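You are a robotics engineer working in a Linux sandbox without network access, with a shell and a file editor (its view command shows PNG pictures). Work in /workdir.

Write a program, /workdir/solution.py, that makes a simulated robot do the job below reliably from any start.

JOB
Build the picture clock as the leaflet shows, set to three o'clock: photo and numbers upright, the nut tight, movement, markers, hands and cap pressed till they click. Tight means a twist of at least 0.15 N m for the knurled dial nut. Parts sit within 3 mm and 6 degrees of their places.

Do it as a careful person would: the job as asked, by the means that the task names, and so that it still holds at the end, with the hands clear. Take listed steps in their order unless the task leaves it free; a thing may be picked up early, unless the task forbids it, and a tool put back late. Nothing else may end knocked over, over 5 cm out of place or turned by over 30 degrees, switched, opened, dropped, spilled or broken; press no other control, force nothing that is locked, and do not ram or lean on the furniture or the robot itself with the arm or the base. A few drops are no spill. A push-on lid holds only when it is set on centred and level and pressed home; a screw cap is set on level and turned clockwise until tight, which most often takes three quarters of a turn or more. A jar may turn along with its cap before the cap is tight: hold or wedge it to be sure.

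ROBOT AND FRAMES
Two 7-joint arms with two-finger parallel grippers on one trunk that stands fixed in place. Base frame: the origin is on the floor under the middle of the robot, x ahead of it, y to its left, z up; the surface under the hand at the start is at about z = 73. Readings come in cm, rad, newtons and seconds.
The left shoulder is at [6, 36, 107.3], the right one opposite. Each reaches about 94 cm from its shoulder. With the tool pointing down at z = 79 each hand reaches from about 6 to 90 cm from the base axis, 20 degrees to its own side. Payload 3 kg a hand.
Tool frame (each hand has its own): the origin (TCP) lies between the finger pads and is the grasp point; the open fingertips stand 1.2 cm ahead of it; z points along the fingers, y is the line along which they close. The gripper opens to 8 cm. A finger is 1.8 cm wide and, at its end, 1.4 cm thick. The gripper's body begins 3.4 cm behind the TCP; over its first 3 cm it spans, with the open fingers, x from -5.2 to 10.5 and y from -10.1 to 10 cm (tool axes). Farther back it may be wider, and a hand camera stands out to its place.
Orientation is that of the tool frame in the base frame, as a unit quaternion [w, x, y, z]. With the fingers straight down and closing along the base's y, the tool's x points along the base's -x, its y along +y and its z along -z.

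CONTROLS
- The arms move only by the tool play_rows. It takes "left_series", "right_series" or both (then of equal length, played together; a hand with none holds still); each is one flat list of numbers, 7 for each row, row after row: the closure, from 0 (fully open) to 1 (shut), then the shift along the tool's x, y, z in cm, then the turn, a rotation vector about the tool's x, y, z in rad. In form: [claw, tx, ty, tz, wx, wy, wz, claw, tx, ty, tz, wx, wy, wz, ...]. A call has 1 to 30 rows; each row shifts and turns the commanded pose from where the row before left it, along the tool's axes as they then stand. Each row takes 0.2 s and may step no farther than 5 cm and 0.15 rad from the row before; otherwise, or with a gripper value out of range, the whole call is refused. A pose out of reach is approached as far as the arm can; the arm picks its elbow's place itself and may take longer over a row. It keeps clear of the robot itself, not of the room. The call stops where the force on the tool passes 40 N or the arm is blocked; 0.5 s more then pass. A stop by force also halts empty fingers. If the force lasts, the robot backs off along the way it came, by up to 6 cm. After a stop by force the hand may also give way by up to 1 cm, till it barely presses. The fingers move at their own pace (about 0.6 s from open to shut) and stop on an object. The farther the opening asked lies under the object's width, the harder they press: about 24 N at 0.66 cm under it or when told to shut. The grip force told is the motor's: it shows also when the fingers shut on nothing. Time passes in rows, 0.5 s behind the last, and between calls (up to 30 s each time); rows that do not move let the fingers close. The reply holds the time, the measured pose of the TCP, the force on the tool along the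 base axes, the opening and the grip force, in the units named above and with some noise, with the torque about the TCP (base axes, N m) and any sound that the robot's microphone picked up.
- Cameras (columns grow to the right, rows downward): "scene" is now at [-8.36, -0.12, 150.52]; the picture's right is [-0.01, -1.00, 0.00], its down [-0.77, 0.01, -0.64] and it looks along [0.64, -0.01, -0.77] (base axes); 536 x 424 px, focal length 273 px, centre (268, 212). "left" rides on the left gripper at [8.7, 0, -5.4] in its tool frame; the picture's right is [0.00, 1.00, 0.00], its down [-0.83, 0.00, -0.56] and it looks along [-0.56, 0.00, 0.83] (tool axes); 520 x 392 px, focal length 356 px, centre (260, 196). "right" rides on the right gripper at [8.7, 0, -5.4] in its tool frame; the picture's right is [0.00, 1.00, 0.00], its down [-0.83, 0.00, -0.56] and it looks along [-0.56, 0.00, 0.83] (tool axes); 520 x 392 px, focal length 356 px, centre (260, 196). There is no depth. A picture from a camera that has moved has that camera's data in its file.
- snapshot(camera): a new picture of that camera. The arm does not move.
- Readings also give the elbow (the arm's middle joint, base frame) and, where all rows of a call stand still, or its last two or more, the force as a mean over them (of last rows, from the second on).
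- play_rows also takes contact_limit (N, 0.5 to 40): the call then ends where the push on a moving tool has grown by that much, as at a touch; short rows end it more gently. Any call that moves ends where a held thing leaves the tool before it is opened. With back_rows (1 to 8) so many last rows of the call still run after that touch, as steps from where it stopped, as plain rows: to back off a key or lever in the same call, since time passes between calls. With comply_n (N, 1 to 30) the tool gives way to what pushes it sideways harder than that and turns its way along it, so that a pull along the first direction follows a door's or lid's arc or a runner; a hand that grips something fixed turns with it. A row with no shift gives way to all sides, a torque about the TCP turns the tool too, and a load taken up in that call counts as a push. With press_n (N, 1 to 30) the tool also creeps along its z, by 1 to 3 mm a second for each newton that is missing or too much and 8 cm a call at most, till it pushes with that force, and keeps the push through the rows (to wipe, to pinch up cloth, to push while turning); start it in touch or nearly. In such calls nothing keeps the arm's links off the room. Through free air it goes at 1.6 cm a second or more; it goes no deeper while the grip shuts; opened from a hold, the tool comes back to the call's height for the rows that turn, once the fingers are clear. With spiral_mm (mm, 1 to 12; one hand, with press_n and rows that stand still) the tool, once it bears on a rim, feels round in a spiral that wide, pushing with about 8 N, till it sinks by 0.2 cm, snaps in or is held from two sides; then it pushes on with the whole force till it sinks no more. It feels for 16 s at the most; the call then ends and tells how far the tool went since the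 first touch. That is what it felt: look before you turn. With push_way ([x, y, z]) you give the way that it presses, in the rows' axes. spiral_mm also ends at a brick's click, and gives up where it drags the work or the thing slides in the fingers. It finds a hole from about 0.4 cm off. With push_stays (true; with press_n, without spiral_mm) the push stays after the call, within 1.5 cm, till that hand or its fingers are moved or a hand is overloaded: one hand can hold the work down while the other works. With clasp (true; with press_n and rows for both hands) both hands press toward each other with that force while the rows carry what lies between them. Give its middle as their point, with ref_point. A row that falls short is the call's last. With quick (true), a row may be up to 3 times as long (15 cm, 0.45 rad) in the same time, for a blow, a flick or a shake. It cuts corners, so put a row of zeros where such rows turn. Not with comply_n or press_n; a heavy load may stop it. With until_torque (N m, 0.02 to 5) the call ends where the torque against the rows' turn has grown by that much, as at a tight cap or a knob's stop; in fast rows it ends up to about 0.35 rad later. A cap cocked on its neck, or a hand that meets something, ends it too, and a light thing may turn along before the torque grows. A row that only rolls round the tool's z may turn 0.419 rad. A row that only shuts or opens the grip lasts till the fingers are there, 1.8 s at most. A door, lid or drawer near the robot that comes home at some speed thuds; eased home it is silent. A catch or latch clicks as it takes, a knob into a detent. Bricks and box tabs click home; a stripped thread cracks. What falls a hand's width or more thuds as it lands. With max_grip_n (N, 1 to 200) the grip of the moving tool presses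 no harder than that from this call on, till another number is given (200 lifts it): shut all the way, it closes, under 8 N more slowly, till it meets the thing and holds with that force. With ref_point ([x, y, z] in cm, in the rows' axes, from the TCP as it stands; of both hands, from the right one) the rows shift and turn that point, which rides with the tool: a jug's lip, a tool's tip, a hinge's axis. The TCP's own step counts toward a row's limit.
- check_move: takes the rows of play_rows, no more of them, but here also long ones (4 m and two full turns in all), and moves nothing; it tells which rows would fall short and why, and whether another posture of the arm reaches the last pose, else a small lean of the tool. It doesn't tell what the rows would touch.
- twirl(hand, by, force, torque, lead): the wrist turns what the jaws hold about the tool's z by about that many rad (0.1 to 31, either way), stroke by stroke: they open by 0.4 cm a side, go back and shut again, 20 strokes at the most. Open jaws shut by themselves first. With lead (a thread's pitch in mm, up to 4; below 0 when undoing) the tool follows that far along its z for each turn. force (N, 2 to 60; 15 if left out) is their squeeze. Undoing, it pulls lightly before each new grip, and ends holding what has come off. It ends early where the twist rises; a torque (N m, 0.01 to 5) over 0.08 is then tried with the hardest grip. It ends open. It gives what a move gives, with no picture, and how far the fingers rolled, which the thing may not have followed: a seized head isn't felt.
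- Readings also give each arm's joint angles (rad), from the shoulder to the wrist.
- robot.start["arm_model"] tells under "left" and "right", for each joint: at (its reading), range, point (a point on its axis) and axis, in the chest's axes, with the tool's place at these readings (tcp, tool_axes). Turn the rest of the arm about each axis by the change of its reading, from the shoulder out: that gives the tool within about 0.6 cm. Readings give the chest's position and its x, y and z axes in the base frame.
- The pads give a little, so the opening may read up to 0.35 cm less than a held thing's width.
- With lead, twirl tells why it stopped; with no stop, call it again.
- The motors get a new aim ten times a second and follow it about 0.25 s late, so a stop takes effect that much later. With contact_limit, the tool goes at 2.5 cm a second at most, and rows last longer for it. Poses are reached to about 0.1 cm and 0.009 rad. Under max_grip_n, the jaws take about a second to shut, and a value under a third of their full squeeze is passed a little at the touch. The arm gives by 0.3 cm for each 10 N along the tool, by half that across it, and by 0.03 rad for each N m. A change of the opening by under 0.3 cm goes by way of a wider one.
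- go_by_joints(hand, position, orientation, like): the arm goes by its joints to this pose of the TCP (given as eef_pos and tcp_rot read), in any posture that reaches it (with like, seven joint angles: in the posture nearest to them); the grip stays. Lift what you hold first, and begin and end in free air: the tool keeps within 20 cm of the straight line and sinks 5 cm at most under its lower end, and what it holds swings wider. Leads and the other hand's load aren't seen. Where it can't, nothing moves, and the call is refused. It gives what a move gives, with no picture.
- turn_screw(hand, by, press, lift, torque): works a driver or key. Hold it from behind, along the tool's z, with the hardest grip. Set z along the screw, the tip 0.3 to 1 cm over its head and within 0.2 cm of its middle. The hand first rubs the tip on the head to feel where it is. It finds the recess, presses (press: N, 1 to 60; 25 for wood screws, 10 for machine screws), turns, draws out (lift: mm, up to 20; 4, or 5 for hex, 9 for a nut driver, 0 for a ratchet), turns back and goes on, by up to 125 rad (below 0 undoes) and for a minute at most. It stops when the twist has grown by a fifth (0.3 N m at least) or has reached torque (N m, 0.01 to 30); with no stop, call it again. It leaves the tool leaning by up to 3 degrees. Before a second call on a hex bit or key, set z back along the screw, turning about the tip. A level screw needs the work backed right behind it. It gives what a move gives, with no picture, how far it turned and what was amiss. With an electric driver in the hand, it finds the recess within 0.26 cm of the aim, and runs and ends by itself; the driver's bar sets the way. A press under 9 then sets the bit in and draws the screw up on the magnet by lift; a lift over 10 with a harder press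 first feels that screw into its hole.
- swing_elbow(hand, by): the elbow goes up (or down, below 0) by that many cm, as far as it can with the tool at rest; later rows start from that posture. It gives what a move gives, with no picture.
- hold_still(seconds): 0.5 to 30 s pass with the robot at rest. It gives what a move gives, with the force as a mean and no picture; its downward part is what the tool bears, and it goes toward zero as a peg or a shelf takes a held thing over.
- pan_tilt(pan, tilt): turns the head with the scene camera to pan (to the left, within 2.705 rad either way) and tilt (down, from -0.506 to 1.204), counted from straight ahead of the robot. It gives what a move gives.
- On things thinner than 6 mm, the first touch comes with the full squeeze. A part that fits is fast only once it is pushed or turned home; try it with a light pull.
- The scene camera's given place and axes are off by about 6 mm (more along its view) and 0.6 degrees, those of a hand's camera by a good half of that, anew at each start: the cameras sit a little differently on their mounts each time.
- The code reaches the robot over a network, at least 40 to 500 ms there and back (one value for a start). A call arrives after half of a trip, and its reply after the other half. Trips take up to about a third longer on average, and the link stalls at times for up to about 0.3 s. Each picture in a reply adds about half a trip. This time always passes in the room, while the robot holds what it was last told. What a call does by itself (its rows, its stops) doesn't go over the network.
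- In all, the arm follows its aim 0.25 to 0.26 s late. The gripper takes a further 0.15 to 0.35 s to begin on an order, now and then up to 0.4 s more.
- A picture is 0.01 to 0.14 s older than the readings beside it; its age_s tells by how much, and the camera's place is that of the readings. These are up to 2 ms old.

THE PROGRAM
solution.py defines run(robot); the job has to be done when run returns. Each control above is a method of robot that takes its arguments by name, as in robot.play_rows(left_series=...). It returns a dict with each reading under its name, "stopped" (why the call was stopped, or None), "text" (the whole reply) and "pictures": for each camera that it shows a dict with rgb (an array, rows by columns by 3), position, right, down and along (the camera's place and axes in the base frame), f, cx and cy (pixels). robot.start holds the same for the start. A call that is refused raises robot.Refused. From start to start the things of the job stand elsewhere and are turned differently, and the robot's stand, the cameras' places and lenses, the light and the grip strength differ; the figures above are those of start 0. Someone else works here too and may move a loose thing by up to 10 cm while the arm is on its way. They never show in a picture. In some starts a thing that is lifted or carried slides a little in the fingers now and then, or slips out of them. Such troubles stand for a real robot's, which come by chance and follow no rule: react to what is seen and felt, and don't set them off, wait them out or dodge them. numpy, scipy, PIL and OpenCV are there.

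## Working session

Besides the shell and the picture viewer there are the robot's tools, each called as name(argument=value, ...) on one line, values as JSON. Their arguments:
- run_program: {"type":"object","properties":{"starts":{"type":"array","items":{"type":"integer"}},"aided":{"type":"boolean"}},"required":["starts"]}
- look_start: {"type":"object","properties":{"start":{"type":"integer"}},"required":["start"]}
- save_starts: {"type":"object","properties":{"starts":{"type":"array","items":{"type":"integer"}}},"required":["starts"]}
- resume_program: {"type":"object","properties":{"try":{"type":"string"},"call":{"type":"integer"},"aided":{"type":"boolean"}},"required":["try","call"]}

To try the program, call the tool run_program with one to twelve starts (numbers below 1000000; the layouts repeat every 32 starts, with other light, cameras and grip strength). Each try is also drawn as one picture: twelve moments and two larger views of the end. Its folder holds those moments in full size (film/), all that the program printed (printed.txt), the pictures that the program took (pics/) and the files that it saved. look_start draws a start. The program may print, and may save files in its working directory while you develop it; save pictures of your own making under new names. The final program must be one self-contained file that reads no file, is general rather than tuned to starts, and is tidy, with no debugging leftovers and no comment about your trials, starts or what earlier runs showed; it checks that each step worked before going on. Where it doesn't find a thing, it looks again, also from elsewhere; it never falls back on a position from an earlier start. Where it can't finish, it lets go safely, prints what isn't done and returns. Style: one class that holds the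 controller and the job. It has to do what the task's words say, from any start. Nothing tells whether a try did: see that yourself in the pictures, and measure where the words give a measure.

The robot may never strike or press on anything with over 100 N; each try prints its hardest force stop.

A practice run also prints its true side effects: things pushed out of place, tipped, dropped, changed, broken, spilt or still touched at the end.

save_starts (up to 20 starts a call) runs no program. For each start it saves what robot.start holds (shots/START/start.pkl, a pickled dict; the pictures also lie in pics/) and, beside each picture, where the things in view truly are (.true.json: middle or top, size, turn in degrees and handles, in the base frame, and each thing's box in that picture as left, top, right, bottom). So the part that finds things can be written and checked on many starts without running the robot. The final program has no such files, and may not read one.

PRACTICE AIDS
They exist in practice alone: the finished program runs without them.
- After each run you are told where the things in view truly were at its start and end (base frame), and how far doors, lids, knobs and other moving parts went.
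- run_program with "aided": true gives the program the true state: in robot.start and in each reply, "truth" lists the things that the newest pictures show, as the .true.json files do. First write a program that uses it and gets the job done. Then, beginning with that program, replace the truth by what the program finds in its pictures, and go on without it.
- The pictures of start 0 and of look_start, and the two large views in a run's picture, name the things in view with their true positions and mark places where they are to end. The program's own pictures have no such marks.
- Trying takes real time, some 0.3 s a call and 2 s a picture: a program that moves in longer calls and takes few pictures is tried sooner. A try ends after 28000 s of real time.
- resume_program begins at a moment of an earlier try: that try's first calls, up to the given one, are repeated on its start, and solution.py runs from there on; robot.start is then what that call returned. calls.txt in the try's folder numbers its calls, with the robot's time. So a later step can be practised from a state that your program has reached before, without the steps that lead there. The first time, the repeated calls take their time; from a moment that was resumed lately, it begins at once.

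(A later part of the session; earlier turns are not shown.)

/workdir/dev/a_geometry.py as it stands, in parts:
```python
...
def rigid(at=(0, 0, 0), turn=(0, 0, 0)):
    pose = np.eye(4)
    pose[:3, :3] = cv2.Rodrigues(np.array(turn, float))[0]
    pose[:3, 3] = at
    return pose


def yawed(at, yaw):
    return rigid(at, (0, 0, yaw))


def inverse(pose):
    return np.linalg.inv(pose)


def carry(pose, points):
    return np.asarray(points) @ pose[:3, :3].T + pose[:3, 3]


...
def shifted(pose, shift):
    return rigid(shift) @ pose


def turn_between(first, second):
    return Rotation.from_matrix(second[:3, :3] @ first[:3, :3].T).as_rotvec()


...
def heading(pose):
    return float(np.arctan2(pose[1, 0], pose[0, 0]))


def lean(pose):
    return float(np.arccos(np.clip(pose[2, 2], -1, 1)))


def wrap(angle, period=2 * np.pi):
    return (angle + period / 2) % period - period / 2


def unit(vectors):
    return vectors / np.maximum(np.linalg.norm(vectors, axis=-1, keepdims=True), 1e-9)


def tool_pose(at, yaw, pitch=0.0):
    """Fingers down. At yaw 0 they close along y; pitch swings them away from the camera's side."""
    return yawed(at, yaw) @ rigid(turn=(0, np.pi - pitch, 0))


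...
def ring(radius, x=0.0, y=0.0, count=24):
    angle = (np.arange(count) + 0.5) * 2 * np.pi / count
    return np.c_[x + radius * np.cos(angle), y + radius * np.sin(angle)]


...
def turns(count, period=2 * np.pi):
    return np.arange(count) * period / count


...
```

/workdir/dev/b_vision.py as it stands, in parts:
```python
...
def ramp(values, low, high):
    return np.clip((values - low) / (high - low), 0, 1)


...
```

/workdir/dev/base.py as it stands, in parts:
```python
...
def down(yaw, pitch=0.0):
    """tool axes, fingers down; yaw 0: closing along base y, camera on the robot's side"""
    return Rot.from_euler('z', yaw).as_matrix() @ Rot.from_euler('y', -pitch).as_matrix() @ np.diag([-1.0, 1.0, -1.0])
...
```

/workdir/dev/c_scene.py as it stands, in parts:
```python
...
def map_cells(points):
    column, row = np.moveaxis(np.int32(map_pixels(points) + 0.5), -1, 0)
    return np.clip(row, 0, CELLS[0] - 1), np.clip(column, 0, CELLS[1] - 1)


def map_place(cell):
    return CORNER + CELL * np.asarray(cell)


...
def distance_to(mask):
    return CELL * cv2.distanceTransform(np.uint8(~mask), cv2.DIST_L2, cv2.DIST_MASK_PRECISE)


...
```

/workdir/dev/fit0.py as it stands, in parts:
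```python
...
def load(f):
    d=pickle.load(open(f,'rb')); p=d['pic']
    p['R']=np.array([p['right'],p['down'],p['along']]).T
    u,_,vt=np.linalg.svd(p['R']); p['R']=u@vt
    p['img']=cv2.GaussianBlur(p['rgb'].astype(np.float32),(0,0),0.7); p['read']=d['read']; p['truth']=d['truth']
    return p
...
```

View /workdir/v/a.png

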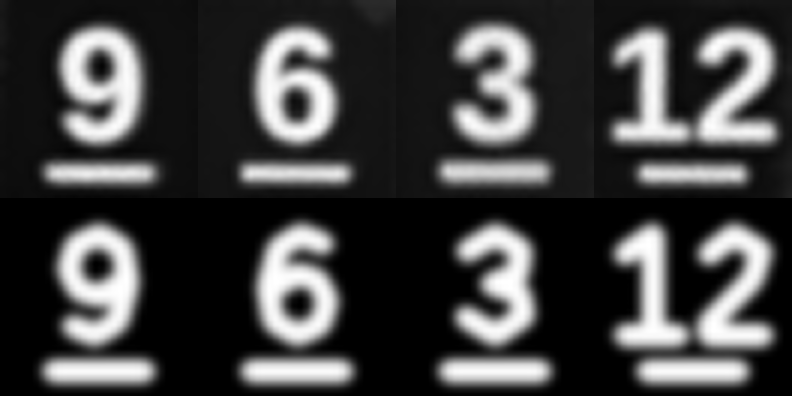

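```bash
cd /workdir; cat > dev/d_reach.py <<'E'


# ---------------------------------------------------------------- room for the hand and reach of the arm

SIDES = {"left": 1, "right": -1}
PARKED = {hand: tool_pose((40, 37 * side, 108), 0) for hand, side in SIDES.items()}


def lattice(xs, ys, zs, spacing):
    """Points on the sides and on the leading face of a box in the tool's frame."""
    points = np.array(list(product(*(np.linspace(*ends, 2 + int(np.ptp(ends) / spacing)) for ends in (xs, ys, zs)))))
    return points[(points == points.max(0)).any(1) | (points == points.min(0))[:, :2].any(1)]


FINGER = np.vstack([lattice((-0.9, 0.9), (0, 1.4), (-0.7, 1.2), 0.65),
                    [(x, y, z) for x in (-1.1, 0, 1.1) for y, z in ((2.1, -1.6), (2.8, -2.6))]])
BODY = np.vstack([lattice((-2.3, 2.3), (-10.2, 10.2), (-4.6, -3.4), 1.3), lattice((-3.1, 3.1), (-10.2, 10.2), (-11, -5), 2.2),
                  lattice((-5.2, -2), (-1.6, 1.6), (-8.3, -4.5), 1.3), lattice((3, 11), (-1.5, 1.5), (-8.3, -4.9), 1.4),
                  lattice((-7, 7), (-7, 7), (-15.5, -11.5), 3), lattice((-4.5, 4.5), (-4.5, 4.5), (-28, -18), 3.5)])
WRIST = np.vstack([np.c_[ring(7 * np.cos(a), count=14), np.full(14, -7 * np.sin(a))] for a in (0, 0.6, 1.1, 1.4)])


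def widened(heights):
    """The heights as the fingers and the hand's body must respect them, each with three growing margins."""
    def grown(margin):
        size = 2 * round(margin / CELL) + 1
        return cv2.dilate(heights, cv2.getStructuringElement(cv2.MORPH_ELLIPSE, (size, size))) + TABLE

    return Bag(fingers=np.dstack([grown(margin) + 0.08 for margin in (0.2, 0.4, 0.8)]),
               body=np.dstack([grown(margin) + over for margin, over in ((0.8, 0.35), (1.4, 0.5), (2.6, 0.8))]))


def posture(hand, tools):
    """For each tool pose: the wrist's place, the arm's spare reach, the yaw, and the last joint's turn off its middle."""
    shoulder, along = np.array([6, 36 * SIDES[hand], 107.3]), tools[:, :3, 2]
    flange = tools[:, :3, 3] - 20.7 * along
    outward = unit((flange - shoulder) * (1, 1, 0))
    wrist = flange - 8.8 * unit(outward - along * (outward * along).sum(1, keepdims=True))
    middle = np.arctan2(outward[:, 1], outward[:, 0]) - SIDES[hand] * np.pi / 4
    twist = wrap(np.arctan2(-tools[:, 0, 1], tools[:, 1, 1]) - middle)
    return Bag(wrist=wrist, slack=71.9 - np.linalg.norm(wrist - shoulder, axis=1), yaw=middle + twist, twist=np.abs(twist))


def intrusion(heights, tools, points, origins=None):
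    """For each tool pose and margin, how far the points lie under the heights."""
    world = (points @ tools[:, :3, :3].transpose(0, 2, 1) if origins is None else points) \
        + (tools[:, :3, 3] if origins is None else origins)[:, None]
    return (heights[map_cells(world)] - np.float32(world[..., 2:])).max(1)


def finger_points(opening):
    return np.vstack([(FINGER + (0, opening / 2, 0)) * (1, side, 1) for side in (1, -1)])


def effort(hand, tools, opening, room):
    """How awkward each tool pose is for the hand: 0 with room and reach to spare, infinite where it can't be."""
    tools = np.reshape(tools, (-1, 4, 4))
    arm, across = posture(hand, tools), -SIDES[hand] * tools[:, 1, 3]
    cost = ramp(-arm.slack, -4, -0.7) + 0.6 * ramp(arm.twist, 1.2, 2.55) + ramp(across, 6, 24)
    cost[(arm.slack < 0.7) | (arm.slack > 45) | (arm.twist > 2.55) | (across > 24)] = np.inf
    possible = np.flatnonzero(np.isfinite(cost))
    for chunk in (possible[k:k + 300] for k in range(0, len(possible), 300)):
        for depth in (intrusion(room.fingers, tools[chunk], finger_points(opening)),
                      np.maximum(intrusion(room.body, tools[chunk], BODY),
                                 intrusion(room.body, tools[chunk], WRIST, arm.wrist[chunk]))):
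            cost[chunk] += np.array([np.inf, 1.2, 0.35, 0])[(depth <= 0).sum(1)]
    return cost


def path(hand, start, end, step=4.0, turn=0.14):
    """Tool poses from start (left out) to end, turning the way that the last joint allows."""
    ends = np.array([start, end])
    first, last = (np.r_[tool[:3, 3], yaw, turn_between(np.eye(4), inverse(tool_pose((0, 0, 0), yaw)) @ tool)]
                   for tool, yaw in zip(ends, posture(hand, ends).yaw))
    way = last - first
    count = int(max(np.linalg.norm(way[:3]) / step, (abs(way[3]) + np.linalg.norm(way[4:])) / turn)) + 1
    return [tool_pose(x[:3], x[3]) @ rigid(turn=x[4:]) for x in np.linspace(first, last, count + 1)[1:]]


def sweep(hand, start, goals, step=4.0, turn=0.14):
    poses = [start]
    for goal in goals:
        poses += path(hand, poses[-1], goal, step, turn)
    return poses


def raised(tool, by):
    return shifted(tool, by * UP)


def route(hand, start, end, load, room):
    """Waypoints from start to end: up as far as the fingers and their load need, across and down."""
    def drawn_in(tool, by, height):
        inward = np.r_[(42, 8 * SIDES[hand]) - tool[:2, 3], 0]
        return shifted(tool, inward * min(1, by / (np.linalg.norm(inward) + 1e-6)) + max(0, height - tool[2, 3]) * UP)

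    def waypoints(first, last, height):
        return [drawn_in(start, 0, height), drawn_in(start, first, height), drawn_in(end, last, height), drawn_in(end, 0, height)]

    options = []
    for first, last in ((0, 0), (10, 0), (0, 10), (10, 10), (22, 22)):
        tools = np.array(sweep(hand, start, waypoints(first, last, 0), 1.5))
        arm = posture(hand, tools)
        depth = np.max([intrusion(room.body, tools, load), intrusion(room.body, tools, BODY),
                        intrusion(room.body, tools, WRIST, arm.wrist)], 0) + 1.0
        for margin, risk in enumerate((8, 3, 0)):
            height = np.max((tools[:, 2, 3] + depth[:, margin])[depth[:, margin] > 0], initial=TABLE)
            cost = risk + max(0, height - 82) + 0.3 * (first + last) + 20 * max(0, 0.5 - arm.slack.min())
            options.append((cost, first, last, height))
    _, first, last, height = min(options)
    if height > 112:
        raise RuntimeError("there is no clear way for the hand")
    return waypoints(first, last, height) + [end]


# ---------------------------------------------------------------- the leaflet's steps and how to hold the parts

def handling(width, band, low, entry, force, round_=False):
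    """How to hold and fit a part: its width between the fingers, the heights on it that they may pinch, the
    least height of the fingertips over its foot, how high over its seat it can first touch, and the push."""
    return Bag(width=width, band=band, low=low, entry=entry, force=force, round=round_)


HANDLING = {
    "movement": handling(1.2, (2.2, 3.8), 2.0, 3.1, 20), "photo": handling(3.36, (0.45, 1.4), 0.57, 4.5, 10),
    "nut": handling(2.6, (0, 0.76), 0.2, 3.1, 0, True), "tile": handling(2.6, (0.8, 1.7), 1.08, 0.8, 12),
    "stud": handling(1.6, (0.8, 1.6), 1.08, 0.8, 12, True), "hour": handling(1.8, (0, 0.8), 0.2, 2.2, 12),
    "minute": handling(1.8, (0, 0.8), 0.2, 1.3, 12), "cap": handling(1.62, (0, 0.8), 0.18, 0.5, 12, True),
}
BLADES = {"hour": (1, 0, 0), "minute": (0, 1, 0)}


def leaflet_steps(case):
    def step(name, kind, seat, number=None):
        return Bag(name=name, kind=kind, seat=rigid(seat), number=number)

    holes = sorted(STUD_HOLES, key=lambda hole: carry(case, (*hole, 0))[1])
    return [step("movement", "movement", (0, 0, 0.5)), step("photo", "photo", (0, 0, 2.3), 0), step("nut", "nut", (0, 0, 3.7)),
            *[step(f"tile {number}", "tile", (*hole, CASE_TOP - PIN), number) for number, hole in TILE_HOLES.items()],
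            *[step(f"stud {k + 1}", "stud", (*hole, CASE_TOP - PIN)) for k, hole in enumerate(holes)],
            step("hour hand", "hour", (0, 0, 4.6)), step("minute hand", "minute", (0, 0, 5.5)), step("cap", "cap", (0, 0, 6.3))]


def upright(part):
    return lean(part.pose) < 0.2


def lowest(points, pose):
    return carry(pose, points)[:, 2].min()


def grasps(part):
    """Ways to pinch the part, as a list of groups of (tool pose, cost); those of a group differ only by a shift."""
    how, axis = HANDLING[part.kind], part.pose[:3, 2]
    line = carry(part.pose, np.outer(np.linspace(*how.band, 17), UP))
    if upright(part):
        limit, pitches = part.pose[2, 3] + how.low, (0, -0.2, 0.2, -0.4, 0.35, 0.5, 0.65)
    else:
        limit, pitches = lowest(SHAPES[part.kind].corners, part.pose) + 0.15, np.arange(-0.56, 0.9, 0.08)
    if abs(axis[2]) < 0.95:
        yaws = np.arctan2(axis[1], axis[0]) + turns(2)
    else:
        yaws = heading(part.pose) + turns(4 if part.kind == "tile" else 24)
    groups = []
    for yaw, pitch in product(yaws, pitches):
        tool, cost = tool_pose(line[8], yaw, pitch), (2.5 if upright(part) else 0.5) * abs(pitch)
        if part.kind in BLADES:
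            toward_camera = tool_pose((0, 0, 0), yaw)[:3, 0] @ part.pose[:3, :3] @ BLADES[part.kind]
            cost += 0.8 * (1 - toward_camera) if abs(toward_camera) > 0.6 else np.inf
        tool = raised(tool, max(limit - lowest(FINGER, tool), -0.3))
        group = []
        for slide in np.linspace(-1.6, 1.6, 17):
            slid = shifted(tool, slide * np.array([np.cos(yaw), np.sin(yaw), 0]))
            x, _, z = ((line - slid[:3, 3]) @ slid[:3, :3]).T
            pinched = (np.abs(x) < 0.75) & (z < 1.2)
            length = pinched.mean() * np.ptp(how.band)
            if length > 0.28 and cost < np.inf:
                group.append((slid, cost + 4 * max(0, 0.55 - length) + 0.8 * abs(x[pinched].mean())))
        if group:
            groups.append(sorted(group, key=lambda grasp: grasp[1])[:6])
    return groups


def pickups(part, hand, opening, room):
    """The grasps that the hand can reach, as (the tool's pose in the part's frame, cost)."""
    groups = grasps(part)
    costs = iter(effort(hand, [tool for group in groups for tool, _ in group], opening, room))
    best = [min(((tool, cost + next(costs)) for tool, cost in group), key=lambda grasp: grasp[1]) for group in groups]
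    return [(inverse(part.pose) @ tool, cost) for tool, cost in best if cost < np.inf]


def layings(part, hold, spots, yaw):
    """Poses to put the held part down in, as (pose, cost): upright, or else nearer to it than it lies now."""
    now, axis = lean(part.pose), (part.pose @ hold)[:3, 1]
    tilts = [(0, 0)] if upright(part) else [(0, 0), (0.15, 1.5), (0.95, 4), (QUARTER, 5), (1.75, 5.5), (1.85, 6.5), (1.95, 8)]
    toward_upright = np.sign(np.cross(part.pose[:3, 2], UP) @ axis) if now < 3 else 0
    for (tilt, cost), way in product(tilts, (1, -1)):
        if way == (toward_upright or 1) or now >= 3:
            turned = rigid(turn=way * (now - tilt) * axis) @ part.pose
            if (tilt == 0 or tilt < now - 0.4) and (turned @ hold)[2, 2] < -0.6:
                turned = raised(turned, TABLE - min(lowest(SHAPES[part.kind].corners, turned), lowest(FINGER, turned @ hold) - 0.12))
                fall = lowest(SHAPES[part.kind].corners, turned) - TABLE
                for turn in turns(12):
                    pose = yawed((0, 0, 0), turn) @ turned
                    astray = 0 if HANDLING[part.kind].round else 0.2 * abs(wrap(heading(pose) - yaw))
                    for place, crowding in spots:
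                        yield shifted(pose, np.r_[place - pose[:2, 3], 0]), cost + crowding + astray + (10 if tilt < 0.2 else 1) * fall


def cheapest_moves(hand, options, opening, room):
    """Of the options (hold, end pose of the part, cost), those whose end the hand can reach, with their whole cost."""
    costs = effort(hand, [end @ hold for hold, end, _ in options], opening, room) + [cost for _, _, cost in options]
    return [Bag(hand=hand, hold=options[k][0], end=options[k][1], cost=costs[k], opening=opening)
            for k in np.argsort(costs)[:12] if costs[k] < np.inf]


def open_spots(heights, count=3):
    """Places on the table where both hands have the most room to put a part down, as (place, cost)."""
    places = map_place(np.moveaxis(np.indices(CELLS), 0, -1))
    cost = (ramp(-distance_to(heights > 0), -8, -2.5) * 3 + ramp(-distance_to(heights > 3), -13, -5)
            + np.linalg.norm((places - (44, 0)) / (14, 22), axis=-1) ** 2 + 9 * (places[..., 0] < 36))
    spots = []
    for _ in range(count):
        cell = np.unravel_index(cost.argmin(), CELLS)
        spots.append((places[cell], 0.5 * cost[cell]))
        cost[np.linalg.norm(places - places[cell], axis=-1) < 7] = np.inf
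    return spots


def viewing_pose(point, yaw, pitch, distance):
    """The tool pose whose camera looks at the point from that far."""
    camera = tool_pose((0, 0, 0), yaw, pitch) @ MOUNT
    return tool_pose(point - distance * camera[:3, 2] - camera[:3, 3], yaw, pitch)
E
python3 - <<'E'
import pickle
S=pickle.load(open('/workdir/shots/0/start.pkl','rb')); print(S.keys())
import glob
for s in (0,5,11,17,23,29):
    S=pickle.load(open(f'/workdir/shots/{s}/start.pkl','rb')); print(S['chest position'],S['left_eef_pos'],S['right_eef_pos'],S['arm_model']['right'][1] if isinstance(S['arm_model']['right'],list) else {k:(v if k!='joints' else v[1]) for k,v in S['arm_model']['right'].items()} if s==0 else '')
E
sed -n 1,12p runs/015_start0/calls.txt | cut -c1-200
```

```text
dict_keys(['stopped', 'text', 't', 'left_eef_pos', 'left_tcp_rot', 'left_contact_force', 'left_wrist_torque', 'left_width', 'left_grasp_force', 'left_joint angles', 'left_elbow', 'right_eef_pos', 'right_tcp_rot', 'right_contact_force', 'right_wrist_torque', 'right_width', 'right_grasp_force', 'right_joint angles', 'right_elbow', 'chest position', 'chest axes', 'head pan, tilt', 'pictures', 'arm_model'])
[0.01, 0.01, 107.3] [61.95, 28.63, 106.05] [53.54, -23.04, 99.64] {'at': [0.17942, -0.06754, 0.0857, 2.35602, 0.00768, 0.85294, 0.25953], 'range': [[-2.86234, 2.86234], [-1.72788, 1.72788], [-2.86234, 2.86234], [0.10472, 3.03687], [-2.86234, 2.86234], [-0.57596, 3.12414], [-3.64774, 2.07694]], 'point': [[6.0, -36.0, 0.0], [6.0, -36.0, 0.0], [3.9, -36.38, 31.53], [11.85, -34.22, 32.08], [45.02, -25.33, 13.03], [45.02, -25.33, 13.03], [53.53, -23.07, 2.33]], 'axis': [[0.0, 0.0, 1.0], [-0.1785, 0.9839, 0.0], [-0.0663, -0.012, 0.9977], [-0.2619, 0.9651, -0.0058], [0.7278, 0.1936, -0.6579], [-0.257, 0.9664, 0.0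], [-0.0001, 0.0, -1.0]], 'slides': [False, False, False, False, False, False, False], 'tcp': [53.53, -23.07, -7.67], 'tool_axes': [[-1.0, -0.0004, 0.0001], [-0.0004, 1.0, 0.0], [-0.0001, 0.0, -1.0]]}
[-0.01, -0.0, 107.29] [66.07, 19.52, 104.23] [51.38, -23.98, 108.26] 
[0.01, 0.0, 107.31] [40.6, 6.07, 106.54] [49.24, -36.03, 101.05] 
[0.02, -0.01, 107.3] [55.61, 32.1, 104.25] [56.19, -22.35, 108.38] 
[-0.0, -0.0, 107.29] [52.58, 15.64, 102.32] [42.72, -29.92, 106.4] 
[0.0, 0.01, 107.3] [55.81, 23.12, 99.41] [55.6, -25.73, 98.78] 
1 1.8 s play_rows
2 3.6 s play_rows
3 5.5 s play_rows
4 5.6 s snapshot
5 6.8 s play_rows
6 7.5 s play_rows
7 8.3 s play_rows
8 8.4 s snapshot
9 9.4 s play_rows
10 10.1 s play_rows
11 10.9 s play_rows
12 12.1 s play_rows
```

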